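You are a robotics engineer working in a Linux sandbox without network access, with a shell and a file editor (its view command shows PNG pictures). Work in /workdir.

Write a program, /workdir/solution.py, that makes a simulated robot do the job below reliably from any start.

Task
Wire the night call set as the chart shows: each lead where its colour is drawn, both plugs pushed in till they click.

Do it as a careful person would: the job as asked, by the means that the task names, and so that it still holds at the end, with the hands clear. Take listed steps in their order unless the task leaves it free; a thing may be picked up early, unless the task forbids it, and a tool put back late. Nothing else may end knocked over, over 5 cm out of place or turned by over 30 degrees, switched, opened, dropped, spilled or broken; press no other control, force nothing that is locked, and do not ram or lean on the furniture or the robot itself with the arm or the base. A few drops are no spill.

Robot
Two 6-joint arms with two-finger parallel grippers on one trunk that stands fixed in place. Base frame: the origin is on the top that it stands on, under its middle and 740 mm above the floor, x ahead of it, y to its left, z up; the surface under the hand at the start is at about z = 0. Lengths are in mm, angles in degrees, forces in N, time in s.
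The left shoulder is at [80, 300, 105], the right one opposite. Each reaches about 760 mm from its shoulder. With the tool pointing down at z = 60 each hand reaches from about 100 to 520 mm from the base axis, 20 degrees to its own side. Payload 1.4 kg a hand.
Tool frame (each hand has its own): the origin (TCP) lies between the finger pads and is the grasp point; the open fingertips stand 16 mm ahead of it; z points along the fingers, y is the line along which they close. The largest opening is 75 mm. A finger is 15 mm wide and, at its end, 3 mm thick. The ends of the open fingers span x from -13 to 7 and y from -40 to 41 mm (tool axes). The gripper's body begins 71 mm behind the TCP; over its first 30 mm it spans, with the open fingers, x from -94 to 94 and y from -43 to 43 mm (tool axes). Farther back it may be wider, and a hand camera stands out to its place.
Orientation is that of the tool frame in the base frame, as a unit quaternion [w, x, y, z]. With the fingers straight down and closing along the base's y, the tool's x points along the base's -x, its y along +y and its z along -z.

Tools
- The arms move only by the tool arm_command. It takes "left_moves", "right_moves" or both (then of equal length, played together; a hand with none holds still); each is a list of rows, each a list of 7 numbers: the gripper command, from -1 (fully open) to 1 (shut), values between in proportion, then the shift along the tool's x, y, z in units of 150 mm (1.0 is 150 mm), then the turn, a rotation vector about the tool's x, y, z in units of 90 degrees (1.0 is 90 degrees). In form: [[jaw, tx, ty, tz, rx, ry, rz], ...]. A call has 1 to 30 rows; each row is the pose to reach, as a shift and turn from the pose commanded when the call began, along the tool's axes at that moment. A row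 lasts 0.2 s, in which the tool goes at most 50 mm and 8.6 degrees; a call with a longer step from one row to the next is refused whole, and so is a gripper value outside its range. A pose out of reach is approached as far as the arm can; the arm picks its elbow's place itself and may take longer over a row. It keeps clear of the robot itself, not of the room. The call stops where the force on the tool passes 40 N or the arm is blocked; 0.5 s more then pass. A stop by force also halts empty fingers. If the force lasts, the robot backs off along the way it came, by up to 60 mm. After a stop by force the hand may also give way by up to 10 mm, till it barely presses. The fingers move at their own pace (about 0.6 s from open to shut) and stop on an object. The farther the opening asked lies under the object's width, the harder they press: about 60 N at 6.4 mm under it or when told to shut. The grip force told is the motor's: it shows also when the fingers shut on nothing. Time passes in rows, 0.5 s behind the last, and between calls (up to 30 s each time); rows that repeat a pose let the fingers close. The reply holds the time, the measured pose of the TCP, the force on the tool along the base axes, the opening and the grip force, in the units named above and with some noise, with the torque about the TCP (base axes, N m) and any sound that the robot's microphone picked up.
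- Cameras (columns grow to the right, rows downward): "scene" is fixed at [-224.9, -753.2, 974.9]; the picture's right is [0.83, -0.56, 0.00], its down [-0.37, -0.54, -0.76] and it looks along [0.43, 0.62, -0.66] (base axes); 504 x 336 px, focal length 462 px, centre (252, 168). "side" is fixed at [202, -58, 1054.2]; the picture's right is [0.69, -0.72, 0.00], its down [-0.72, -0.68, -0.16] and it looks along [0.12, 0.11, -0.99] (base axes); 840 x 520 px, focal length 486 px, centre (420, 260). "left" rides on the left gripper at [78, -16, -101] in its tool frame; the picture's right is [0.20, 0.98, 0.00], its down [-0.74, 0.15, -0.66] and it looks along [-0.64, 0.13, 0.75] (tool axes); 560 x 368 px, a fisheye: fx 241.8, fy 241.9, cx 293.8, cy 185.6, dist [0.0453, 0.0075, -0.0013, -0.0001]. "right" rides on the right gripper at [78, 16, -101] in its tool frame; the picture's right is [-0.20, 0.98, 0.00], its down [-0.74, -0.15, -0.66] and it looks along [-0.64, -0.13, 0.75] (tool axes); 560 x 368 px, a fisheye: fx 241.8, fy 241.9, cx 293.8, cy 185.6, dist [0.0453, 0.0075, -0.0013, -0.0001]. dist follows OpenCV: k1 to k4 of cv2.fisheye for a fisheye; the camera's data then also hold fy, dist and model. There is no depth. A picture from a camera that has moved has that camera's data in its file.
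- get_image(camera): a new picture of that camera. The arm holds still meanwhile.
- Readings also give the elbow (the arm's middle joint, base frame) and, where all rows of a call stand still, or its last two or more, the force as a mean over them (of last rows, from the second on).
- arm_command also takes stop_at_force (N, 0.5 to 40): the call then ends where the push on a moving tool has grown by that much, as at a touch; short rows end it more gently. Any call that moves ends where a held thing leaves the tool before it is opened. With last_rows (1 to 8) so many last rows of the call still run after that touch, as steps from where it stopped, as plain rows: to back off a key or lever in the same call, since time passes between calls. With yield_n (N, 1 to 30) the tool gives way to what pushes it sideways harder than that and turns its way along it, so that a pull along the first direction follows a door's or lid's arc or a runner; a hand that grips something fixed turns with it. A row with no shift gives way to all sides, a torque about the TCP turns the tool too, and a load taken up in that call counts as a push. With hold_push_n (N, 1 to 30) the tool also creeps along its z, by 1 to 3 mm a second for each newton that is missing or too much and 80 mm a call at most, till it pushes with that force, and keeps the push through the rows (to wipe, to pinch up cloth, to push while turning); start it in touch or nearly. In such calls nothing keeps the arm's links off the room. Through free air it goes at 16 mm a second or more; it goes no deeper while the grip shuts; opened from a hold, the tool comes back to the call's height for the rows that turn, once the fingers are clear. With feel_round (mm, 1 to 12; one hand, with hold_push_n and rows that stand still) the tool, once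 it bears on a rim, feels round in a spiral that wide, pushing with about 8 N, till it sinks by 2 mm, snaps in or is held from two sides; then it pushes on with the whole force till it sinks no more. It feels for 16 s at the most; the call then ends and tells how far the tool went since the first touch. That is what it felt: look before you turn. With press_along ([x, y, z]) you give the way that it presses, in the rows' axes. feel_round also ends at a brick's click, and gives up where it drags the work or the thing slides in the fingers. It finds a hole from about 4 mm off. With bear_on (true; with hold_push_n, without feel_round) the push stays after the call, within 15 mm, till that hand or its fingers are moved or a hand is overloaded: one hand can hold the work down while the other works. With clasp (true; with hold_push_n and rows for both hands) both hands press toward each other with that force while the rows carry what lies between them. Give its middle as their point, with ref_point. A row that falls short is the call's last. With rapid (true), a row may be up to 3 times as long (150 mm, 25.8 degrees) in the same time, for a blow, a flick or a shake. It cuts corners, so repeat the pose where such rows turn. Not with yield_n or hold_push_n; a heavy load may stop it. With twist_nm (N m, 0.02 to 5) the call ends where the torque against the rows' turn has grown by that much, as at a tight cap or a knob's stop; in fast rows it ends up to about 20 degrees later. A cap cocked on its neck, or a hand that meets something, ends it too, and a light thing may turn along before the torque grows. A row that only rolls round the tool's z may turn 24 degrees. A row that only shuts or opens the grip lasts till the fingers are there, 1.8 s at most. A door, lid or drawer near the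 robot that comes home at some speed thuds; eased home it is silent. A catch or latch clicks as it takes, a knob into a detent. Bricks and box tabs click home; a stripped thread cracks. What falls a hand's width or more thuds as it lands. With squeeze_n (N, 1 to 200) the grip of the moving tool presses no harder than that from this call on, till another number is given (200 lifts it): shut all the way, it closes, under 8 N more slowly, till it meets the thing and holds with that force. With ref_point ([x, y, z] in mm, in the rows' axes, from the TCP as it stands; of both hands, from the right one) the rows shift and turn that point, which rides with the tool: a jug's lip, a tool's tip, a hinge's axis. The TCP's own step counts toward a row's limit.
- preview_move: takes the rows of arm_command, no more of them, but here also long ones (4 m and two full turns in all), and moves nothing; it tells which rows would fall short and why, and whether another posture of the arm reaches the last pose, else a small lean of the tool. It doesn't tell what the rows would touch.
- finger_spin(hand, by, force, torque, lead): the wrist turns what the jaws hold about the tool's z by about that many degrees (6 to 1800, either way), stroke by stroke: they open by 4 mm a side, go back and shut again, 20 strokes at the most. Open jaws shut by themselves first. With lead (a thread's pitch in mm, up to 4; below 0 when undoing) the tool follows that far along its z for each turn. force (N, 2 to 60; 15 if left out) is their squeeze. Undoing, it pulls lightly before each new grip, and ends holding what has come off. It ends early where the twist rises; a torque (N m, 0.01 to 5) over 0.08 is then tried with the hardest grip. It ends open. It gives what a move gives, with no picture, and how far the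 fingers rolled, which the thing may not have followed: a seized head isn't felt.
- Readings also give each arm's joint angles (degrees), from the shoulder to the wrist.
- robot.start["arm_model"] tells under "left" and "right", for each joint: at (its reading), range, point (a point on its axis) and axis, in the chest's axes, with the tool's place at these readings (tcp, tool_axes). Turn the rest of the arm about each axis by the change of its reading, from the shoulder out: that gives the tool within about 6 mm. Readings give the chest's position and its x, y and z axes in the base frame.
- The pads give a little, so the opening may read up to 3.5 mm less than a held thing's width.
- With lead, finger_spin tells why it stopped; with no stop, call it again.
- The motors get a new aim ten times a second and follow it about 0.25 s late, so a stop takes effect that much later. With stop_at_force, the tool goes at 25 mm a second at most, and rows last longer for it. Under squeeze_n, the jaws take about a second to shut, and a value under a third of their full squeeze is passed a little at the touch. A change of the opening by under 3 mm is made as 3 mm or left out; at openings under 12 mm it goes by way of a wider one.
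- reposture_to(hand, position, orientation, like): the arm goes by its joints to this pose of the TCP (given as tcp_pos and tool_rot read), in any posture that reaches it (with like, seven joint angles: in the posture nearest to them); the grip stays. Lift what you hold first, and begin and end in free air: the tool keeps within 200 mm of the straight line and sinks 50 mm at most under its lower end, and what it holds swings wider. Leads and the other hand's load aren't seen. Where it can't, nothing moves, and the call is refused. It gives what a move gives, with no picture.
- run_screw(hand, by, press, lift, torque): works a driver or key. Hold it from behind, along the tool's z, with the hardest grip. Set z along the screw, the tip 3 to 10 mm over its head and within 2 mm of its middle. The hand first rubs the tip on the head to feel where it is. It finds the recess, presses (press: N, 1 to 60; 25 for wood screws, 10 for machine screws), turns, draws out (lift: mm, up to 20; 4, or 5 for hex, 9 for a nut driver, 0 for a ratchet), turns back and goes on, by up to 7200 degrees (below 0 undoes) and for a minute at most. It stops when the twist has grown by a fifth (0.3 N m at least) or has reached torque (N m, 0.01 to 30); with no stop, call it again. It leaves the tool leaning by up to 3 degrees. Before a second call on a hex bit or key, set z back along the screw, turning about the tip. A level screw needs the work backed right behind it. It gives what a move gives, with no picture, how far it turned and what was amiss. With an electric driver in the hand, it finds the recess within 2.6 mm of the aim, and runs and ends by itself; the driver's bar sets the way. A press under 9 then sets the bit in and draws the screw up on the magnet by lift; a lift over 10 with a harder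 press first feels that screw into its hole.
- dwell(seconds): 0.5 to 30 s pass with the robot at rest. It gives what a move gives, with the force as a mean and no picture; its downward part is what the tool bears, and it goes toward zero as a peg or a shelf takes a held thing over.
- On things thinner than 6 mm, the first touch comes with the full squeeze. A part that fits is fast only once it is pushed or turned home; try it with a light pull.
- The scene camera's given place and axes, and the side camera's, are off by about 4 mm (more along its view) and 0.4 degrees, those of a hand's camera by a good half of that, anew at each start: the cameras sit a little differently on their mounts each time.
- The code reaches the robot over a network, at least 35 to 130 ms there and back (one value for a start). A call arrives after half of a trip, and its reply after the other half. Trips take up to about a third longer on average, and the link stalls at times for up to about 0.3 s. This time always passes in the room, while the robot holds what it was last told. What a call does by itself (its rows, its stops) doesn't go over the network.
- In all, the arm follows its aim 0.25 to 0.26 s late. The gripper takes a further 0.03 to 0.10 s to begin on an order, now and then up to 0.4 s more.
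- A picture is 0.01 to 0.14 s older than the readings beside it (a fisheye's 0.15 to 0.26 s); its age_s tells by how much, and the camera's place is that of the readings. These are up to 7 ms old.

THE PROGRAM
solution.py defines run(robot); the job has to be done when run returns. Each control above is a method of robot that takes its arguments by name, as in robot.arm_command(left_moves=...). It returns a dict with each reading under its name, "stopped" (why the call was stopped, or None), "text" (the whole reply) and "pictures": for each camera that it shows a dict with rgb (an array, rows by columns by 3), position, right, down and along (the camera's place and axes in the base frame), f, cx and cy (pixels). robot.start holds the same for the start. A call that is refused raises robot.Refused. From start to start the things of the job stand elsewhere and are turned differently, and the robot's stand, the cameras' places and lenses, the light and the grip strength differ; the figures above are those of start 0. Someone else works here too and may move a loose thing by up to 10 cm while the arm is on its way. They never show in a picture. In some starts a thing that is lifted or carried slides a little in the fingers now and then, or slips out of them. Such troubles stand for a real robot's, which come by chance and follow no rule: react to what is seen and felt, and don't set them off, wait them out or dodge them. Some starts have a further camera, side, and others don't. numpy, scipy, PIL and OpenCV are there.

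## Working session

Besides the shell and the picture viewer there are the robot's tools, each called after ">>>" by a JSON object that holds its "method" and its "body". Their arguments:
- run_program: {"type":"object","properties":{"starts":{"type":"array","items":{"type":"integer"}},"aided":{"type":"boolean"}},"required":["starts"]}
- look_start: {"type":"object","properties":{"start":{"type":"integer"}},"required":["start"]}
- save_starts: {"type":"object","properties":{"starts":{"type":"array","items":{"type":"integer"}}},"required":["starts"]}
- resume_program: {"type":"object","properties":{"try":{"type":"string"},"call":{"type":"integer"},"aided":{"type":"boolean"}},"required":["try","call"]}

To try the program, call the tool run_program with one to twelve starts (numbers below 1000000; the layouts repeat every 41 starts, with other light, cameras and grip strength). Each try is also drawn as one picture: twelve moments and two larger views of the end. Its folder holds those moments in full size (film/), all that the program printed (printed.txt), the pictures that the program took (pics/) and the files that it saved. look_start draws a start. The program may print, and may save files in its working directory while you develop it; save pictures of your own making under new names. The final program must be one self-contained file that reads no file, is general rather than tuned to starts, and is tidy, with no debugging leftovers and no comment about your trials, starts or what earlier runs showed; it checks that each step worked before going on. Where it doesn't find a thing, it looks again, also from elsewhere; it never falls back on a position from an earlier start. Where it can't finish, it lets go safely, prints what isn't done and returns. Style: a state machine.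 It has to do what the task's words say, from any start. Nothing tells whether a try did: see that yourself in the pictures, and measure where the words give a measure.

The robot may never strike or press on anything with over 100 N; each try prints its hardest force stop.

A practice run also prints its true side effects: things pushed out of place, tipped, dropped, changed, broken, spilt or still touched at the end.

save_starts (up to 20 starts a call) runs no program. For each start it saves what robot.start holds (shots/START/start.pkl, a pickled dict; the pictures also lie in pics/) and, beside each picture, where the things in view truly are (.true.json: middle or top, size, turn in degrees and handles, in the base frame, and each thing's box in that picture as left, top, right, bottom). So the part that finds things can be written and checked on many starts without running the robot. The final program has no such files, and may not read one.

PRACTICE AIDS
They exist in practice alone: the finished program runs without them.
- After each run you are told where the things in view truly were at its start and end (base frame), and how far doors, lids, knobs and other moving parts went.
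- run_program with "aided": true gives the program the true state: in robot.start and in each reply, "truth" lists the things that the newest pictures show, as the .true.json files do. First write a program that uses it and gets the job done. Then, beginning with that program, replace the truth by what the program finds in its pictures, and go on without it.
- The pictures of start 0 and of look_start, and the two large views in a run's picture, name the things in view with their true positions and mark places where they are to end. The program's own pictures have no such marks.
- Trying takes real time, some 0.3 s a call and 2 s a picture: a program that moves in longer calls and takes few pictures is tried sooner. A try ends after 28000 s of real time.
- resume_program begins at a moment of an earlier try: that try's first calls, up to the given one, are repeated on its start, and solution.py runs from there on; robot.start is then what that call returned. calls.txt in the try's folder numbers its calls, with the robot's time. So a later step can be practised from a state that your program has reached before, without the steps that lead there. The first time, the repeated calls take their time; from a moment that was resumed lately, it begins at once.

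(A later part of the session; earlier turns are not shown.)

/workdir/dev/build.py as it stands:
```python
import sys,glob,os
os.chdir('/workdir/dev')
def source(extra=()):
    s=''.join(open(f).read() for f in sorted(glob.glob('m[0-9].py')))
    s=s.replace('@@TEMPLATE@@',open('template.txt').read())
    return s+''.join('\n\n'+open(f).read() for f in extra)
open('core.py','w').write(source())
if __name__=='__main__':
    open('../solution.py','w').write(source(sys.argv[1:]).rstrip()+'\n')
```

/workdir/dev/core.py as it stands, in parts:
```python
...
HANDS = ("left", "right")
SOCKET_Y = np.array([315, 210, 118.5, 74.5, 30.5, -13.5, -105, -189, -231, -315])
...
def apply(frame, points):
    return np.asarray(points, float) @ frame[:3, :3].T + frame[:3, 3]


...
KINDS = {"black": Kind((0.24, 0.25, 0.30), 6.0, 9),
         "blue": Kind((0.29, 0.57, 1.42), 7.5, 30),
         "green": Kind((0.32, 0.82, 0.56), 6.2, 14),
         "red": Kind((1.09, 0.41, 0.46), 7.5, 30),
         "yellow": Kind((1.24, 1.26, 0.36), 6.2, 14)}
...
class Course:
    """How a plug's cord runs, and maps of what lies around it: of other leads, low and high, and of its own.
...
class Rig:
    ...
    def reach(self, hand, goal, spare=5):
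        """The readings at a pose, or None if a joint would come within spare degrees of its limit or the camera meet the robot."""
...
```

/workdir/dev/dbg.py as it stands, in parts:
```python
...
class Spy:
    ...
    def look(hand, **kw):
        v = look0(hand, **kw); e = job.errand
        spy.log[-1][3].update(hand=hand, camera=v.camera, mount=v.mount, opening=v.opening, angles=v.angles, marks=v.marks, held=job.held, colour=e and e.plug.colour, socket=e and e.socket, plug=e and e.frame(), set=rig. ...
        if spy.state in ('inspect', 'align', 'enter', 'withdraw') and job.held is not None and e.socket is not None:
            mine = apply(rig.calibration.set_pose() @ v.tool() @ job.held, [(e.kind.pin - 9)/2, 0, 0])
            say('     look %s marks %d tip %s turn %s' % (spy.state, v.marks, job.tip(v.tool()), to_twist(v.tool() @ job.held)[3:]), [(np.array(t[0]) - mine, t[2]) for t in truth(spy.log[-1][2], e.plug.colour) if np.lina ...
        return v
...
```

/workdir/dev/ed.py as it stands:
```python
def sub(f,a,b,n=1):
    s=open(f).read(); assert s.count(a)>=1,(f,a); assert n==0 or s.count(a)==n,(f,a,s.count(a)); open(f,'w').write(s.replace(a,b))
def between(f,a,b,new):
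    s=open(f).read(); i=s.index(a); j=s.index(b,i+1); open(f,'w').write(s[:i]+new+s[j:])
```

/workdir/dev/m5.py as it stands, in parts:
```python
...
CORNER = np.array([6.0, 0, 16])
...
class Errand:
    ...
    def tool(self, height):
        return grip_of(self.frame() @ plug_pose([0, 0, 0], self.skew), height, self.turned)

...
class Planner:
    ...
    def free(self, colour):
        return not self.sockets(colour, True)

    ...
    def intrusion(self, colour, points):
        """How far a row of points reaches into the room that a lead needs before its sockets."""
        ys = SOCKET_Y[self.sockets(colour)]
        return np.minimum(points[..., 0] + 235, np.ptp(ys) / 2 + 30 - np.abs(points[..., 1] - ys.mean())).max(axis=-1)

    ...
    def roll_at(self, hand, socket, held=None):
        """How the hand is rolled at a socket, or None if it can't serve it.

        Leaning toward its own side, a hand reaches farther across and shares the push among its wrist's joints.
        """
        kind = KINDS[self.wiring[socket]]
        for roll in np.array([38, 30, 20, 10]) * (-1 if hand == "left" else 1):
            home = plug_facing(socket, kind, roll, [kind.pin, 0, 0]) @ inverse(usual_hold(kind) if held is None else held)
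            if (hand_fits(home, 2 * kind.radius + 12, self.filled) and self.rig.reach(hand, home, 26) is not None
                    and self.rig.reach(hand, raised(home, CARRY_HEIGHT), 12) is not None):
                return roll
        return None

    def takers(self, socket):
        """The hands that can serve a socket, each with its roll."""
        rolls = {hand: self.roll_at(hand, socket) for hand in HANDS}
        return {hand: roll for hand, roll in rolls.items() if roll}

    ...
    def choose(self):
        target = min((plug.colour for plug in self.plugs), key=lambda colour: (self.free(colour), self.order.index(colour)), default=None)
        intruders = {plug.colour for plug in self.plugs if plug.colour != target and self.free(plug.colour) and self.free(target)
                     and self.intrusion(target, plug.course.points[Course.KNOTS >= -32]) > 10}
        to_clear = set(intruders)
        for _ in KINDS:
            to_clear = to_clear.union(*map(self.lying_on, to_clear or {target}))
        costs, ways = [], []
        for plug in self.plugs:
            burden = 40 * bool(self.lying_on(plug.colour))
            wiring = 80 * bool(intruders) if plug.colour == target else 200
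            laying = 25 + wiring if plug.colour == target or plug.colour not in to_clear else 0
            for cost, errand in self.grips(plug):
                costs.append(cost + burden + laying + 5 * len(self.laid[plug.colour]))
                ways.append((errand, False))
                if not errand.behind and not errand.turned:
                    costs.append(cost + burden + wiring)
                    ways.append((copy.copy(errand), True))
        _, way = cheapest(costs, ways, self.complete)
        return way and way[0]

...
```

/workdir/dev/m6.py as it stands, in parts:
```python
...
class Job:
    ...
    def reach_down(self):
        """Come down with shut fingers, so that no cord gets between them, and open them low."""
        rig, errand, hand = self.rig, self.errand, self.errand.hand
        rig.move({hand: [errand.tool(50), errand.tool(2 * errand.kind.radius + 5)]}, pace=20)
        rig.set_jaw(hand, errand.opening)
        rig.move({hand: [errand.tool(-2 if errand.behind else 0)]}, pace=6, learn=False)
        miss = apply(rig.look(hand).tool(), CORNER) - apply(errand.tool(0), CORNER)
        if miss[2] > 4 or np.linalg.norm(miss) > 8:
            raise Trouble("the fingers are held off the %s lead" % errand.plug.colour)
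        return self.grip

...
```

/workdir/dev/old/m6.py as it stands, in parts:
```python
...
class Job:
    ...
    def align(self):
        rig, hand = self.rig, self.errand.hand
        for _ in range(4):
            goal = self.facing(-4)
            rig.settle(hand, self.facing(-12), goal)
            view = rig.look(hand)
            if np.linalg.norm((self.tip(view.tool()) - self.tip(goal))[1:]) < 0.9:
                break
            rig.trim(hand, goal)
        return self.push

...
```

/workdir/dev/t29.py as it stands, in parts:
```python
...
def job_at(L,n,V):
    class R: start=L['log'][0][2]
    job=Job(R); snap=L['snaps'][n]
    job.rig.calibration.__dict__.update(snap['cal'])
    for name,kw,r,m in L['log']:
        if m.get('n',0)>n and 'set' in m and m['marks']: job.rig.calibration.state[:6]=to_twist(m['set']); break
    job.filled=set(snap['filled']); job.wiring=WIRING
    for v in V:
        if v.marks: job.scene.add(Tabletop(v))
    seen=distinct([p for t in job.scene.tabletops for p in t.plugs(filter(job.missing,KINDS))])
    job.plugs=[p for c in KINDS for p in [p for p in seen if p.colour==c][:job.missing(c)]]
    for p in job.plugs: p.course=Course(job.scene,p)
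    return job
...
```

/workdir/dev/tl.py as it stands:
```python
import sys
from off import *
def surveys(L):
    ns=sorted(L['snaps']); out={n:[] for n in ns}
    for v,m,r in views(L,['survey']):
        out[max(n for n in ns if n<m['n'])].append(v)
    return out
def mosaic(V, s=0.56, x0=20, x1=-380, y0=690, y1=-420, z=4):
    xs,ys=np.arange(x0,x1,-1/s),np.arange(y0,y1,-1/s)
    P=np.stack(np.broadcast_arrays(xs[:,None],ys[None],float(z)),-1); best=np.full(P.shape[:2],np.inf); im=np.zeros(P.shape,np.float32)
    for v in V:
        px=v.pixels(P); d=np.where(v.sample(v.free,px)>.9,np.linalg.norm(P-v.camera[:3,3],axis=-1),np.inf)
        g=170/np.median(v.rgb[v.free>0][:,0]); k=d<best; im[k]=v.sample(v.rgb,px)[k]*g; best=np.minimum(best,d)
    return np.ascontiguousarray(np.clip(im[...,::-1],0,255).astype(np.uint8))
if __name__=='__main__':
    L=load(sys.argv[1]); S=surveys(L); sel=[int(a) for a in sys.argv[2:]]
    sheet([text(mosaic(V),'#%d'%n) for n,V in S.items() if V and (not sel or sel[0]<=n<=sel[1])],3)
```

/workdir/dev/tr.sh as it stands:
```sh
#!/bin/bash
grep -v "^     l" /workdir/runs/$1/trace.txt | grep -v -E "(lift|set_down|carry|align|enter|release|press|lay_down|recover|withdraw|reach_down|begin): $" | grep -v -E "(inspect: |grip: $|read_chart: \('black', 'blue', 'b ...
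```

View /tmp/a.png

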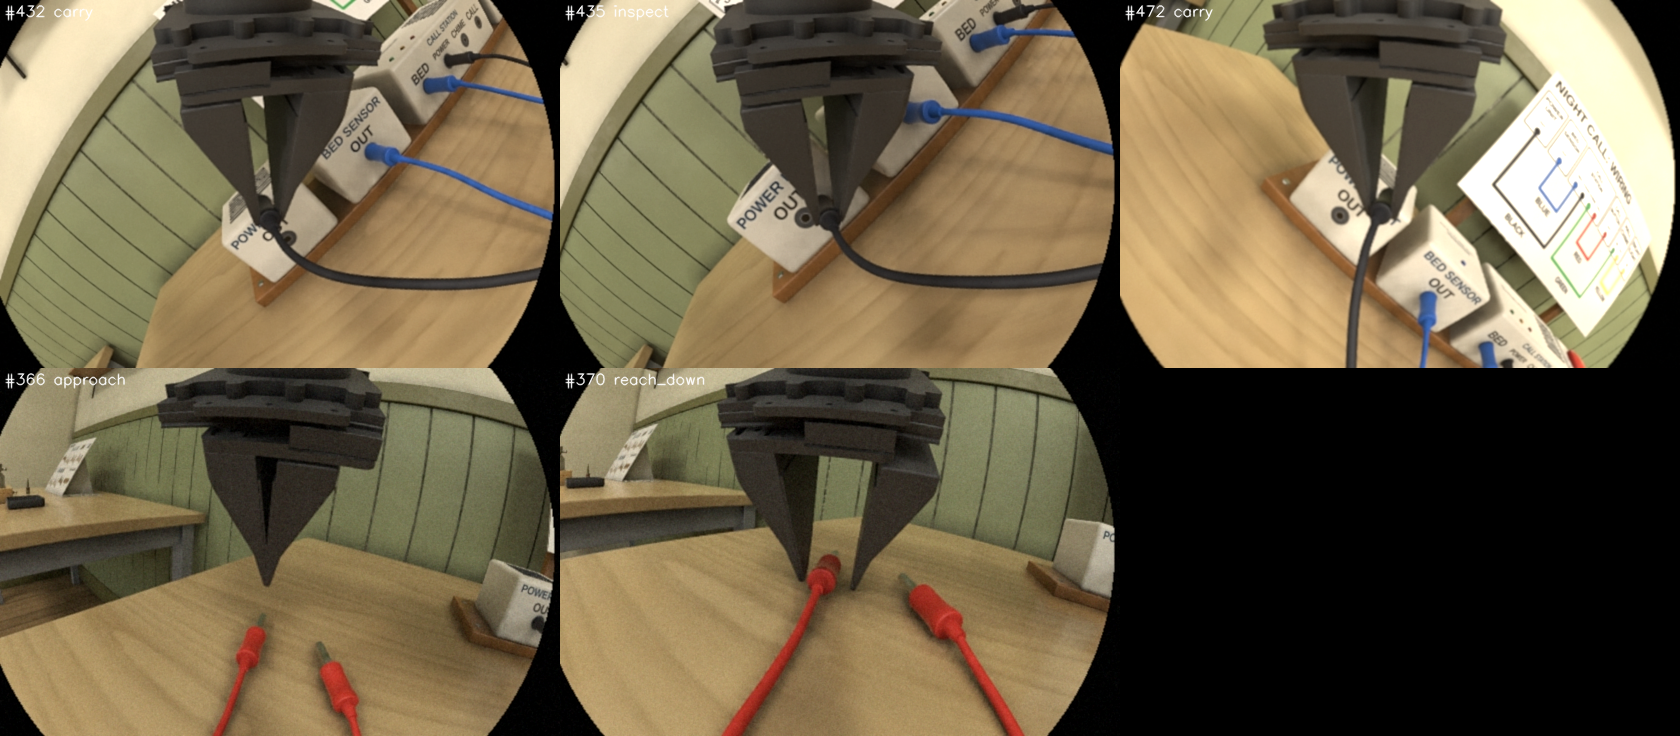

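```bash
cd /workdir/dev; cat > p4.py <<'E'
from ed import *
sub('m5.py', '''        """The hands that can serve a socket, each with its roll."""
        rolls = {hand: self.roll_at(hand, socket) for hand in HANDS}
''', '''        """The hands that can serve a socket, each with its roll.  At the row's far end a hand sees too little of the units."""
        rolls = {hand: self.roll_at(hand, socket) for hand, far_end in zip(HANDS, (len(SOCKET_Y) - 1, 0)) if socket != far_end}
''')
sub('m5.py', "self.rig.reach(hand, home, 26) is not None", "self.rig.reach(hand, home, 26 if held is None else 18) is not None")
between('m5.py', '''        intruders = {plug.colour''', '''        for _ in KINDS:''', '''        intrusions = [(self.intrusion(target, plug.course.points[Course.KNOTS >= -32]), plug.colour)
                      for plug in self.plugs if plug.colour != target and self.free(plug.colour) and self.free(target)]
        to_clear = {colour for depth, colour in intrusions if depth > 10}
        crowding = np.interp(max(intrusions, default=[0])[0], [5, 15, 60], [0, 35, 80])
''')
sub('m5.py', "wiring = 80 * bool(intruders) if plug.colour == target else 200", "wiring = crowding if plug.colour == target else 200")
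sub('m5.py', "laying + 5 * len(self.laid[plug.colour])", "laying + 12 * len(self.laid[plug.colour])")
sub('m6.py', '''        miss = apply(rig.look(hand).tool(), CORNER) - apply(errand.tool(0), CORNER)
        if miss[2] > 4 or np.linalg.norm(miss) > 8:
''', '''        view = rig.look(hand)
        miss = apply(view.tool(), CORNER) - apply(errand.tool(0), CORNER)
        if miss[2] > (4 if view.marks else 9) or np.linalg.norm(miss[:2]) > 8:
''')
E
python3 p4.py; python3 t29.py 024_start4,186,226,266,404 024_start3,151,190,229 024_start6,82,121 | grep -v "^     {}"| cut -c1-200; python3 build.py dbg.py
```

```text
024_start4 # 186 [1, 2] blaR(-110,487,25) blaL(-153,523,32) greR(-121,286,-21) greL(-96,349,-21) redL(-116,-369,-18) redR(-143,-414,-16) yelR(-85,-302,-19) yelL(-63,-238,-20) 
     {'green': {'black'}}
    3.9+3.9s left green(-96,349,-22) behind 0 turned 0 skew 0 way 0 -> (-134,615,24) other (-105,554,24)
024_start4 # 226 [1, 2] blaR(-114,484,31) blaL(-152,519,28) greR(-111,522,19) greL(-139,613,25) redR(-143,-414,-17) redL(-116,-369,-18) yelR(-85,-302,-18) yelL(-62,-238,-19) 
     {'black': {'green'}}
    3.8+4.3s left green(-111,522,19) behind 0 turned 0 skew 0 way 0 -> (-105,554,24) other (-134,615,24)
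024_start4 # 266 [1, 2] blaR(-114,484,31) blaL(-151,521,27) greL(-156,599,39) greR(-108,553,26) redL(-116,-369,-18) redR(-143,-413,-17) yelR(-86,-302,-19) yelL(-63,-238,-19) 
     {'black': {'green'}}
    4.1+4.5s left green(-156,599,40) behind 0 turned 0 skew 0 way 0 -> (-134,615,24) other (-105,554,24)
024_start4 # 404 [1, 2, 3] blaL(-139,289,67) greR(-117,529,16) greL(-136,609,21) redR(-143,-413,-17) redL(-116,-369,-18) yelR(-85,-302,-19) yelL(-62,-238,-19) 
    3.6+1.3s left black(-139,289,67) behind 0 turned 0 skew 0 way 1 -> SOCKET 0 other 
024_start3 # 151 [1, 2] blaL(-61,52,-6) blaR(-69,-15,-6) greR(-84,273,-32) greL(-48,330,-32) redL(-129,538,16) redR(-127,461,15) yelR(-53,-264,4) yelL(-59,-196,4) 
    4.0+10.7s left green(-84,273,-33) behind 0 turned 0 skew 0 way 0 -> (-88,341,3) other (-91,408,3)
024_start3 # 190 [1, 2] blaR(-69,-16,-6) blaL(-62,52,-7) greR(-88,340,4) greL(-98,387,5) redL(-129,538,16) redR(-127,461,15) yelR(-53,-264,3) yelL(-59,-195,4) 
    4.0+7.6s left green(-88,340,5) behind 0 turned 0 skew 0 way 0 -> (-88,341,3) other (-91,408,3)
024_start3 # 229 [1, 2] blaR(-69,-15,-6) blaL(-62,52,-7) greL(-138,397,3) greR(-92,340,7) redL(-129,538,16) redR(-127,461,15) yelR(-53,-264,4) yelL(-59,-196,4) 
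    4.1+7.7s left green(-138,397,4) behind 0 turned 0 skew 0 way 0 -> (-91,408,3) other (-88,341,3)
024_start6 # 82 [] blaR(-88,370,20) blaL(-132,425,25) bluR(-88,-135,-9) bluL(-77,-67,-9) greL(-190,267,-30) greR(-225,209,-30) redR(-109,-224,-11) redL(-93,-189,-10) yelL(-178,-224,3) yelR(-174,-292,4
     {'green': {'black'}}
    5.2+2.7s left black(-88,370,20) behind 0 turned 0 skew 0 way 0 -> (-86,371,6) other (-93,438,6)
024_start6 # 121 [] blaR(-80,414,19) blaL(-107,462,23) bluR(-88,-135,-9) bluL(-77,-67,-9) greL(-190,267,-30) greR(-225,209,-30) redR(-109,-224,-10) redL(-93,-189,-11) yelL(-178,-224,3) yelR(-174,-292,
    5.0+3.0s left green(-190,267,-30) behind 0 turned 0 skew 0 way 0 -> (-133,601,23) other (-106,538,23)
```

```bash
cd /workdir/dev; sed -i "s/job.filled=set(snap\['filled'\]); job.wiring=WIRING/job.filled=set(snap['filled']); job.wiring=WIRING; job.laid=snap['laid']; job.failed=snap['failed']/" t29.py; python3 t29.py 024_start4,226,266 024_start3,190,229 024_start6,82,121 | grep "skew"| cut -c1-200
```

```text
    4.0+5.3s left green(-111,522,19) behind 0 turned 0 skew 0 way 0 -> (-105,554,24) other (-134,615,24)
    4.1+5.3s left black(-114,484,31) behind 0 turned 0 skew 0 way 0 -> SOCKET 3 other (-85,315,0)
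    4.6+8.9s left black(-62,52,-7) behind 0 turned 0 skew 0 way 0 -> SOCKET 0 other (-85,59,0)
    4.6+8.6s left black(-62,52,-7) behind 0 turned 0 skew 0 way 0 -> SOCKET 0 other (-85,59,0)
    5.7+3.1s left black(-88,370,20) behind 0 turned 0 skew 0 way 0 -> (-83,416,10) other (-96,483,10)
    5.8+3.4s left green(-190,267,-30) behind 0 turned 0 skew 0 way 0 -> (-133,601,23) other (-106,538,23)
```

View /tmp/a.png

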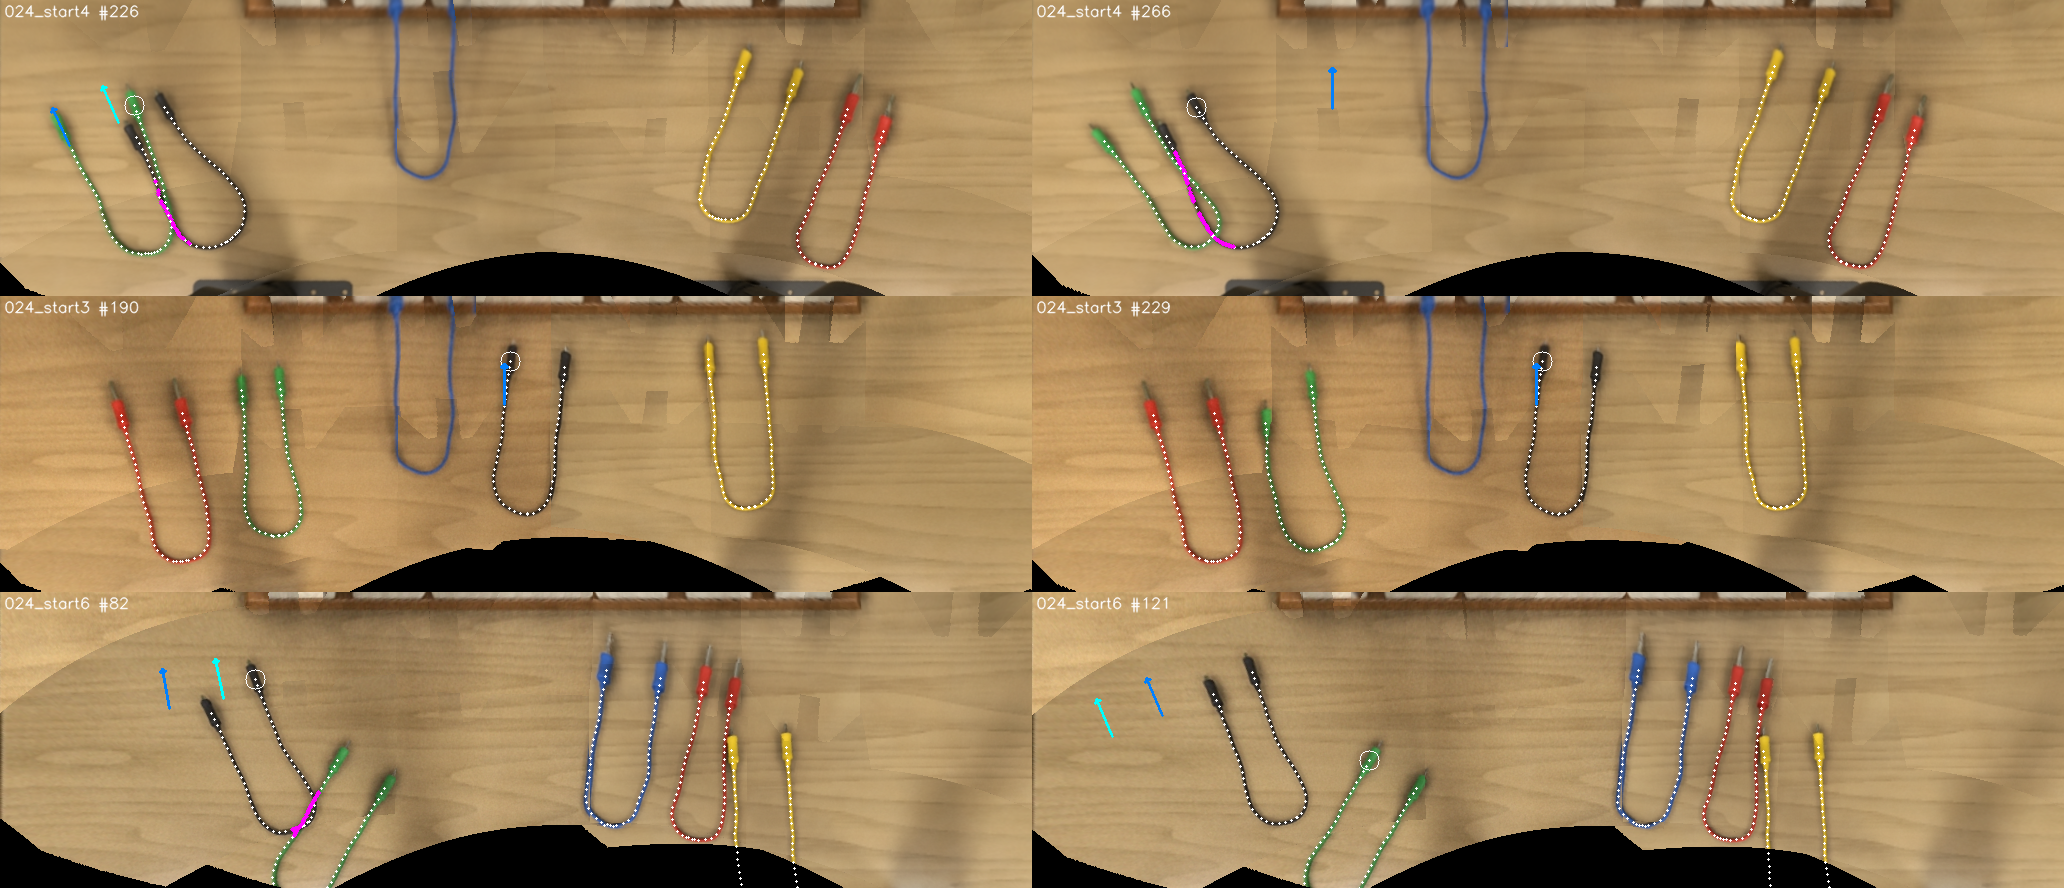

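>>> {"method": "run_program", "body": {"starts": [7,9,10,11,12,14], "aided": true}}

```text
start 7: the program ran to its end; ended at 872 s after 641 calls; force stops 0; side effects: none; picture: runs/025_start7/film.png
truly, at the start (base frame, mm): black lead middle [267.0, 34.0, 5.0]; black plug middle [378.0, 43.0, 6.0], turned -101.0 degrees; black plug middle [376.0, -22.0, 6.0], turned -103.0 degrees; blue lead middle [256.0, -69.0, 3.0]; blue plug middle [382.0, -90.0, 8.0], turned -115.0 degrees; blue plug middle [353.0, -152.0, 8.0], turned -115.0 degrees; red lead middle [225.0, 118.0, 3.0]; red plug middle [328.0, 200.0, 8.0], turned -67.0 degrees; red plug middle [345.0, 137.0, 8.0], turned -62.0 degrees; green lead middle [194.0, 264.0, 2.0]; green plug middle [283.0, 344.0, 6.0], turned -64.0 degrees; green plug middle [313.0, 283.0, 6.0], turned -64.0 degrees; yellow lead middle [279.0, -307.0, 2.0]; yellow plug middle [386.0, -253.0, 6.0], turned -80.0 degrees; yellow plug middle [398.0, -320.0, 6.0], turned -80.0 degrees
truly, at the end (base frame, mm): black lead middle [366.0, 242.0, 22.0]; black plug middle [460.0, 364.0, 41.0], turned -89.0 degrees; black plug middle [460.0, 125.0, 43.0], turned -91.0 degrees; blue lead middle [350.0, 210.0, 23.0]; blue plug middle [470.0, 260.0, 42.0], turned -90.0 degrees; blue plug middle [470.0, 168.0, 42.0], turned -90.0 degrees; red lead middle [350.0, -8.0, 19.0]; red plug middle [470.0, 36.0, 42.0], turned -90.0 degrees; red plug middle [470.0, -55.0, 42.0], turned -90.0 degrees; green lead middle [361.0, -31.0, 24.0]; green plug middle [462.0, 80.0, 42.0], turned -90.0 degrees; green plug middle [462.0, -139.0, 42.0], turned -90.0 degrees; yellow lead middle [350.0, -215.0, 25.0]; yellow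 plug middle [462.0, -181.0, 42.0], turned -90.0 degrees; yellow plug middle [462.0, -265.0, 42.0], turned -91.0 degrees
All five leads are wired as the chart shows.
FILLED [0, 1, 2, 3, 4, 5, 6, 7, 8, 9] troubles 0 rounds 14

start 9: the program ran to its end; ended at 880 s after 636 calls; force stops 0; side effects: none; picture: runs/025_start9/film.png
truly, at the start (base frame, mm): black lead middle [227.0, 106.0, 2.0]; black plug middle [337.0, 146.0, 6.0], turned -87.0 degrees; black plug middle [341.0, 78.0, 6.0], turned -87.0 degrees; blue lead middle [292.0, -64.0, 3.0]; blue plug middle [391.0, 14.0, 8.0], turned -64.0 degrees; blue plug middle [420.0, -47.0, 8.0], turned -64.0 degrees; red lead middle [216.0, 250.0, 3.0]; red plug middle [340.0, 280.0, 8.0], turned -92.0 degrees; red plug middle [338.0, 212.0, 8.0], turned -92.0 degrees; green lead middle [275.0, 373.0, 2.0]; green plug middle [377.0, 436.0, 6.0], turned -75.0 degrees; green plug middle [394.0, 370.0, 6.0], turned -75.0 degrees; yellow lead middle [226.0, -163.0, 2.0]; yellow plug middle [329.0, -101.0, 6.0], turned -76.0 degrees; yellow plug middle [346.0, -167.0, 6.0], turned -76.0 degrees
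truly, at the end (base frame, mm): black lead middle [365.0, 293.0, 28.0]; black plug middle [460.0, 415.0, 43.0], turned -89.0 degrees; black plug middle [460.0, 174.0, 42.0], turned -91.0 degrees; blue lead middle [350.0, 264.0, 22.0]; blue plug middle [470.0, 310.0, 42.0], turned -90.0 degrees; blue plug middle [470.0, 218.0, 42.0], turned -90.0 degrees; red lead middle [350.0, 35.0, 21.0]; red plug middle [470.0, 86.0, 42.0], turned -90.0 degrees; red plug middle [470.0, -5.0, 42.0], turned -90.0 degrees; green lead middle [361.0, 19.0, 27.0]; green plug middle [462.0, 130.0, 42.0], turned -90.0 degrees; green plug middle [462.0, -89.0, 42.0], turned -90.0 degrees; yellow lead middle [349.0, -172.0, 24.0]; yellow plug middle [462.0, -131.0, 42.0], turned -90.0 degrees; yellow plug middle [462.0, -215.0, 42.0], turned -90.0 degrees
All five leads are wired as the chart shows.
FILLED [0, 1, 2, 3, 4, 5, 6, 7, 8, 9] troubles 0 rounds 14

start 10: the program ran to its end; ended at 1072 s after 754 calls; force stops 0; side effects: none; picture: runs/025_start10/film.png
truly, at the start (base frame, mm): black lead middle [244.0, 4.0, 2.0]; black plug middle [347.0, 60.0, 6.0], turned -78.0 degrees; black plug middle [361.0, -6.0, 6.0], turned -78.0 degrees; blue lead middle [133.0, -53.0, 4.0]; blue plug middle [264.0, -16.0, 8.0], turned -85.0 degrees; blue plug middle [248.0, -91.0, 8.0], turned -89.0 degrees; red lead middle [205.0, 158.0, 3.0]; red plug middle [328.0, 195.0, 8.0], turned -89.0 degrees; red plug middle [329.0, 127.0, 8.0], turned -89.0 degrees; green lead middle [207.0, 283.0, 2.0]; green plug middle [323.0, 312.0, 6.0], turned -92.0 degrees; green plug middle [320.0, 244.0, 6.0], turned -93.0 degrees; yellow lead middle [235.0, -135.0, 2.0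]; yellow plug middle [350.0, -96.0, 6.0], turned -91.0 degrees; yellow plug middle [349.0, -164.0, 6.0], turned -91.0 degrees
truly, at the end (base frame, mm): black lead middle [315.0, 243.0, 28.0]; black plug middle [410.0, 365.0, 43.0], turned -88.0 degrees; black plug middle [410.0, 125.0, 42.0], turned -91.0 degrees; blue lead middle [300.0, 208.0, 22.0]; blue plug middle [420.0, 260.0, 42.0], turned -90.0 degrees; blue plug middle [420.0, 168.0, 42.0], turned -90.0 degrees; red lead middle [300.0, -15.0, 21.0]; red plug middle [420.0, 36.0, 42.0], turned -90.0 degrees; red plug middle [420.0, -55.0, 42.0], turned -90.0 degrees; green lead middle [310.0, -30.0, 26.0]; green plug middle [411.0, 80.0, 42.0], turned -90.0 degrees; green plug middle [412.0, -139.0, 42.0], turned -90.0 degrees; yellow lead middle [300.0, -228.0, 23.0]; yellow plug middle [412.0, -181.0, 42.0], turned -90.0 degrees; yellow plug middle [412.0, -265.0, 42.0], turned -90.0 degrees
All five leads are wired as the chart shows.
FILLED [0, 1, 2, 3, 4, 5, 6, 7, 8, 9] troubles 0 rounds 17

start 11: the program ran to its end; ended at 913 s after 673 calls; force stops 0; side effects: none; picture: runs/025_start11/film.png
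truly, at the start (base frame, mm): black lead middle [257.0, 80.0, 3.0]; black plug middle [369.0, 88.0, 6.0], turned -107.0 degrees; black plug middle [363.0, 18.0, 6.0], turned -104.0 degrees; blue lead middle [279.0, -143.0, 6.0]; blue plug middle [366.0, -58.0, 8.0], turned -53.0 degrees; blue plug middle [407.0, -113.0, 8.0], turned -53.0 degrees; red lead middle [238.0, 154.0, 3.0]; red plug middle [364.0, 196.0, 8.0], turned -85.0 degrees; red plug middle [357.0, 132.0, 8.0], turned -84.0 degrees; green lead middle [229.0, 345.0, 2.0]; green plug middle [348.0, 344.0, 6.0], turned -107.0 degrees; green plug middle [328.0, 279.0, 6.0], turned -107.0 degrees; yellow lead middle [216.0, -143.0, 2.0]; yellow plug middle [331.0, -179.0, 6.0], turned -124.0 degrees; yellow plug middle [294.0, -236.0, 6.0], turned -124.0 degrees
truly, at the end (base frame, mm): black lead middle [364.0, 242.0, 27.0]; black plug middle [460.0, 365.0, 42.0], turned -89.0 degrees; black plug middle [460.0, 125.0, 42.0], turned -91.0 degrees; blue lead middle [351.0, 225.0, 22.0]; blue plug middle [470.0, 260.0, 42.0], turned -90.0 degrees; blue plug middle [470.0, 168.0, 42.0], turned -90.0 degrees; red lead middle [357.0, -17.0, 35.0]; red plug middle [470.0, 36.0, 42.0], turned -90.0 degrees; red plug middle [470.0, -55.0, 42.0], turned -90.0 degrees; green lead middle [360.0, -34.0, 42.0]; green plug middle [462.0, 80.0, 42.0], turned -89.0 degrees; green plug middle [462.0, -139.0, 42.0], turned -90.0 degrees; yellow lead middle [349.0, -221.0, 24.0]; yellow plug middle [462.0, -181.0, 42.0], turned -90.0 degrees; yellow plug middle [462.0, -265.0, 42.0], turned -90.0 degrees
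All five leads are wired as the chart shows.
FILLED [0, 1, 2, 3, 4, 5, 6, 7, 8, 9] troubles 0 rounds 15

start 12: the program ran to its end; ended at 1074 s after 754 calls; force stops 0; side effects: none; picture: runs/025_start12/film.png
truly, at the start (base frame, mm): black lead middle [301.0, 96.0, 2.0]; black plug middle [414.0, 129.0, 6.0], turned -91.0 degrees; black plug middle [413.0, 61.0, 6.0], turned -91.0 degrees; blue lead middle [245.0, -66.0, 4.0]; blue plug middle [384.0, -44.0, 7.0], turned -89.0 degrees; blue plug middle [349.0, -113.0, 8.0], turned -90.0 degrees; red lead middle [237.0, 244.0, 3.0]; red plug middle [361.0, 218.0, 8.0], turned -116.0 degrees; red plug middle [332.0, 157.0, 8.0], turned -118.0 degrees; green lead middle [289.0, 311.0, 4.0]; green plug middle [384.0, 387.0, 6.0], turned -64.0 degrees; green plug middle [405.0, 324.0, 6.0], turned -69.0 degrees; yellow lead middle [201.0, -135.0, 3.0]; yellow plug middle [303.0, -161.0, 7.0], turned -130.0 degrees; yellow plug middle [299.0, -221.0, 6.0], turned -118.0 degrees
truly, at the end (base frame, mm): black lead middle [365.0, 242.0, 25.0]; black plug middle [460.0, 365.0, 42.0], turned -89.0 degrees; black plug middle [460.0, 125.0, 42.0], turned -91.0 degrees; blue lead middle [351.0, 205.0, 21.0]; blue plug middle [470.0, 260.0, 42.0], turned -90.0 degrees; blue plug middle [470.0, 168.0, 42.0], turned -90.0 degrees; red lead middle [350.0, -11.0, 24.0]; red plug middle [470.0, -55.0, 42.0], turned 90.0 degrees; red plug middle [469.0, 36.0, 42.0], turned 90.0 degrees; green lead middle [361.0, -32.0, 27.0]; green plug middle [462.0, 80.0, 42.0], turned -90.0 degrees; green plug middle [462.0, -139.0, 42.0], turned -91.0 degrees; yellow lead middle [368.0, -206.0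, 22.0]; yellow plug middle [462.0, -181.0, 42.0], turned -90.0 degrees; yellow plug middle [462.0, -265.0, 42.0], turned 90.0 degrees
trouble in inspect: the plug sits askew in the fingers
All five leads are wired as the chart shows.
FILLED [0, 1, 2, 3, 4, 5, 6, 7, 8, 9] troubles 1 rounds 15

start 14: the program ran to its end; ended at 860 s after 646 calls; force stops 0; side effects: none; picture: runs/025_start14/film.png
truly, at the start (base frame, mm): black lead middle [265.0, 108.0, 2.0]; black plug middle [382.0, 104.0, 6.0], turned -109.0 degrees; black plug middle [360.0, 39.0, 6.0], turned -109.0 degrees; blue lead middle [156.0, -23.0, 3.0]; blue plug middle [272.0, 32.0, 8.0], turned -80.0 degrees; blue plug middle [283.0, -35.0, 8.0], turned -80.0 degrees; red lead middle [209.0, 208.0, 3.0]; red plug middle [322.0, 267.0, 8.0], turned -78.0 degrees; red plug middle [336.0, 201.0, 8.0], turned -78.0 degrees; green lead middle [220.0, 319.0, 2.0]; green plug middle [315.0, 391.0, 6.0], turned -70.0 degrees; green plug middle [339.0, 327.0, 6.0], turned -70.0 degrees; yellow lead middle [152.0, -151.0, 2.0]; yellow plug middle [271.0, -138.0, 6.0], turned -101.0 degrees; yellow plug middle [259.0, -205.0, 6.0], turned -101.0 degrees
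truly, at the end (base frame, mm): black lead middle [365.0, 293.0, 28.0]; black plug middle [460.0, 415.0, 43.0], turned -87.0 degrees; black plug middle [460.0, 175.0, 42.0], turned -91.0 degrees; blue lead middle [349.0, 262.0, 21.0]; blue plug middle [469.0, 310.0, 42.0], turned -90.0 degrees; blue plug middle [469.0, 218.0, 42.0], turned -90.0 degrees; red lead middle [350.0, 40.0, 20.0]; red plug middle [470.0, 86.0, 42.0], turned -90.0 degrees; red plug middle [470.0, -5.0, 42.0], turned -90.0 degrees; green lead middle [361.0, 22.0, 25.0]; green plug middle [462.0, 130.0, 42.0], turned -89.0 degrees; green plug middle [462.0, -89.0, 42.0], turned -90.0 degrees; yellow lead middle [349.0, -172.0, 25.0]; yellow plug middle [462.0, -131.0, 42.0], turned -90.0 degrees; yellow plug middle [462.0, -215.0, 42.0], turned -90.0 degrees
All five leads are wired as the chart shows.
FILLED [0, 1, 2, 3, 4, 5, 6, 7, 8, 9] troubles 0 rounds 14
```

```bash
cd /workdir/dev; for s in 12 10 7 11; do echo "--- $s"; ./tr.sh 025_start$s; done | grep -v -E "All five|finish|choose: $"; grep -E "inspect: held" /workdir/runs/025_start12/trace.txt | cut -c1-150; python3 tl.py 025_start12
```

```text
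--- 12
#19 choose: left green(-71,272,21) -> (-112,431,12) other (-127,498,12)
#19 approach: [-71.8 272.8] yaw 21.2 fit 0.99 under {'red': (140, 148)}
#58 choose: left red(-191,151,-102) -> (-79,492,18) other (-100,557,18)
#98 choose: left blue(-136,-162,0) -> SOCKET 2 other (-110,210,0)
#98 approach: [-136.7 -162. ] yaw 0.4 fit 0.98 under {'yellow': (98, 110)}
#155 choose: left blue(-117,218,28) -> SOCKET 1 other 
#201 choose: left black(-62,12,-1) -> SOCKET 3 other (-110,315,0)
#255 choose: left black(-158,297,74) way 2 -> SOCKET 0 other 
#255 approach: [-156.1 297.3] yaw 74.6 fit 0.94 way 1 under {}
#305 choose: right yellow(-222,-226,-128) turned 1 -> (-90,-349,180) other (-90,-281,0)
#345 choose: left red(-83,489,36) -> SOCKET 6 other (-110,-13,0)
#409 choose: right red(-117,8,43) -> SOCKET 5 other 
#456 choose: left green(-151,505,25) -> SOCKET 4 other (-110,-174,0)
#519 choose: left green(-147,-149,-52) -> SOCKET 7 other 
#567 choose: right yellow(-68,-353,2) -> SOCKET 9 other (-110,-231,0)
 !! stopped in row 1 (right hand): the arm was blocked; the commanded pose is now the measured one
#653 choose: right yellow(-64,-144,36) -> SOCKET 8 other (-145,-360,0)
#706 choose: right yellow(-253,-317,28) skew 36 way 9 -> SOCKET 9 other 
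#706 approach: [-252.1 -314.5] yaw 21.8 fit 0.89 way 14 under {}
FILLED [0, 1, 2, 3, 4, 5, 6, 7, 8, 9] troubles 1 rounds 15
--- 10
#19 choose: left red(-107,145,1) -> (-127,498,12) other (-112,431,12)
#58 choose: left green(-107,194,-3) -> (-105,554,24) other (-134,615,24)
#97 choose: left blue(-170,-66,5) behind 34 -> (-90,199,0) other (-90,131,0)
#103 grip: w 2.6
#136 choose: left blue(-92,197,-10) -> SOCKET 1 other (-110,118,0)
#192 choose: left blue(-119,80,-33) -> SOCKET 2 other 
#237 choose: left black(-64,-55,11) -> SOCKET 3 other (-110,315,0)
#289 choose: left black(-129,290,64) way 1 -> SOCKET 0 other 
#289 approach: [-129.2 290.5] yaw 63.1 fit 0.95 way 1 under {}
#338 choose: left green(-107,551,32) -> (-105,554,24) other (-134,615,24)
#377 choose: left green(-159,574,36) -> (-134,615,24) other (-105,554,24)
#416 choose: left red(-121,429,22) -> SOCKET 6 other (-110,-13,0)
#472 choose: left red(-110,4,28) -> SOCKET 5 other 
#516 choose: right yellow(-79,-213,-1) -> (-90,-349,0) other (-90,-281,0)
#555 choose: left green(-141,609,27) -> SOCKET 4 other (-110,-189,0)
#607 choose: left green(-162,-154,-63) -> SOCKET 7 other 
#607 approach: [-162.5 -154.8] yaw -63.9 fit 0.98 under {'red': (54, 98)}
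#651 choose: right yellow(-88,-350,1) -> SOCKET 9 other (-110,-231,0)
#705 choose: right yellow(-121,-190,41) -> SOCKET 8 other 
FILLED [0, 1, 2, 3, 4, 5, 6, 7, 8, 9] troubles 0 rounds 17
--- 7
#19 choose: right red(-143,80,27) -> (-129,-542,-17) other (-110,-477,-17)
#19 approach: [-139.4 84.1] yaw 28.4 fit 0.98 under {'black': (124, 164)}
#58 choose: left green(-165,232,26) -> (-112,431,12) other (-127,498,12)
#97 choose: left black(-121,-21,-79) way 5 -> (-90,296,0) other (-90,364,0)
#97 approach: [-120.9 -22.9] yaw -80.1 fit 0.93 way 4 under {}
#136 choose: left blue(-102,-135,-25) -> SOCKET 1 other (-110,118,0)
#191 choose: left blue(-115,101,-37) -> SOCKET 2 other 
#243 choose: left black(-141,361,14) -> SOCKET 0 other (-110,59,0)
#297 choose: left black(-107,87,-49) way 5 -> SOCKET 3 other 
#297 approach: [-107.1 87.4] yaw -49.9 fit 0.92 way 3 under {'blue': (14, 132)}
#339 choose: right red(-133,-540,-12) -> SOCKET 6 other (-110,-13,0)
#396 choose: left red(-117,-13,29) -> SOCKET 5 other 
#448 choose: left green(-138,482,20) -> SOCKET 4 other (-85,-189,0)
#498 choose: left green(-132,-160,-52) -> SOCKET 7 other 
#540 choose: right yellow(-92,-303,11) -> SOCKET 8 other (-110,-315,0)
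#594 choose: right yellow(-123,-329,-44) -> SOCKET 9 other 
FILLED [0, 1, 2, 3, 4, 5, 6, 7, 8, 9] troubles 0 rounds 14
--- 11
#19 choose: right red(-129,81,6) -> (-90,-393,-1) other (-89,-326,-1)
#19 approach: [-128. 82.2] yaw 5.0 fit 0.98 under {'black': (142, 156)}
#58 choose: left green(-148,230,-18) -> (-112,431,12) other (-127,498,12)
#97 choose: left black(-117,-8,-66) way 2 -> (-90,-34,0) other (-90,34,0)
#97 approach: [-116.4 -8.5] yaw -66.2 fit 0.96 way 2 under {}
#137 choose: left blue(-117,-113,37) skew -18 -> SOCKET 1 other (-110,118,0)
#197 choose: left blue(-115,100,-33) -> SOCKET 2 other 
#241 choose: left black(-92,-35,-1) -> SOCKET 3 other (-110,315,0)
#290 choose: left black(-103,286,46) -> SOCKET 0 other 
#290 approach: [-103.6 286.4] yaw 44.7 fit 0.96 under {'blue': (130, 148)}
#337 choose: right red(-113,-334,-3) -> SOCKET 5 other (-110,-105,0)
#389 choose: right red(-94,-112,-16) -> SOCKET 6 other 
#433 choose: right yellow(-184,-283,-34) -> (-90,-349,0) other (-90,-281,0)
#472 choose: left green(-145,484,27) -> SOCKET 4 other (-110,-189,0)
#522 choose: left green(-150,-151,-61) -> SOCKET 7 other 
#568 choose: right yellow(-93,-350,7) -> SOCKET 9 other (-110,-231,0)
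#624 choose: right yellow(-98,-215,24) -> SOCKET 8 other 
FILLED [0, 1, 2, 3, 4, 5, 6, 7, 8, 9] troubles 0 rounds 15
#120 t208 cpu0.1 inspect: held [-1.5 -0.2 -0.7  0.   0.3  0. ] w 13.4 roll -30 sag [-0.  -0.1  0.1 -0.5 -0.1  0.2]
#168 t272 cpu0.1 inspect: held [-1.6 -0.2 -1.2  0.   0.6  0. ] w 13.2 roll -38 sag [-0.   0.1 -0.2 -0.1 -0.4  0.2]
#223 t352 cpu0.1 inspect: held [-0.2  0.  -1.   0.  -2.7  0. ] w 10.7 roll -30 sag [-0.2  0.  -0.1 -0.3 -0.2  0.1]
#269 t413 cpu0.1 inspect: held [-1.4  0.   0.1  0.   1.6  0. ] w 10.7 roll -38 sag [ 0.   0.2 -0.4  0.1 -0.2 -0.2]
#367 t559 cpu0.2 inspect: held [ 0.8  0.  -0.8  0.  -0.2  0. ] w 13.4 roll -38 sag [-0.1  0.1  0.1 -0.6 -0.2  0.1]
#422 t629 cpu0.2 inspect: held [ 0.5  0.2 -1.2  0.   1.4  0. ] w 13.4 roll 38 sag [-0.1 -0.1  0.1 -0.4 -0.   0.1]
#478 t711 cpu0.2 inspect: held [ 2.6  0.  -0.9  0.  -0.6  0. ] w 10.9 roll -30 sag [-0.1  0.   0.1 -0.6 -0.2  0.1]
#533 t785 cpu0.2 inspect: held [ 0.4 -0.  -0.   0.   3.5  0. ] w 10.7 roll -38 sag [ 0.   0.2 -0.5 -0.   0.   0. ]
#589 t861 cpu0.2 inspect: held [-8.3  1.5  2.6  0.   6.6  0. ] w 10.7 roll 38 sag [-0.1  0.  -0.4  0.1 -0.4 -0. ]
#627 t909 cpu0.1 inspect: held [-19.3   0.3  -1.2   0.   -1.    0. ] w 10.7 roll None sag [-0.1  0.  -0.4  0.1 -0.4 -0. ]
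#676 t979 cpu0.2 inspect: held [-1.9  0.2  2.6  0.  12.3  0. ] w 11.1 roll 38 sag [-0.  -0.1 -0.  -0.3 -0.2  0.1]
#720 t1035 cpu0.1 inspect: held [ 0.6  0.   2.1  0.  10.1  0. ] w 11.1 roll 38 sag [ 0.1  0.1 -0.1 -0.4 -0.2  0.2]
```

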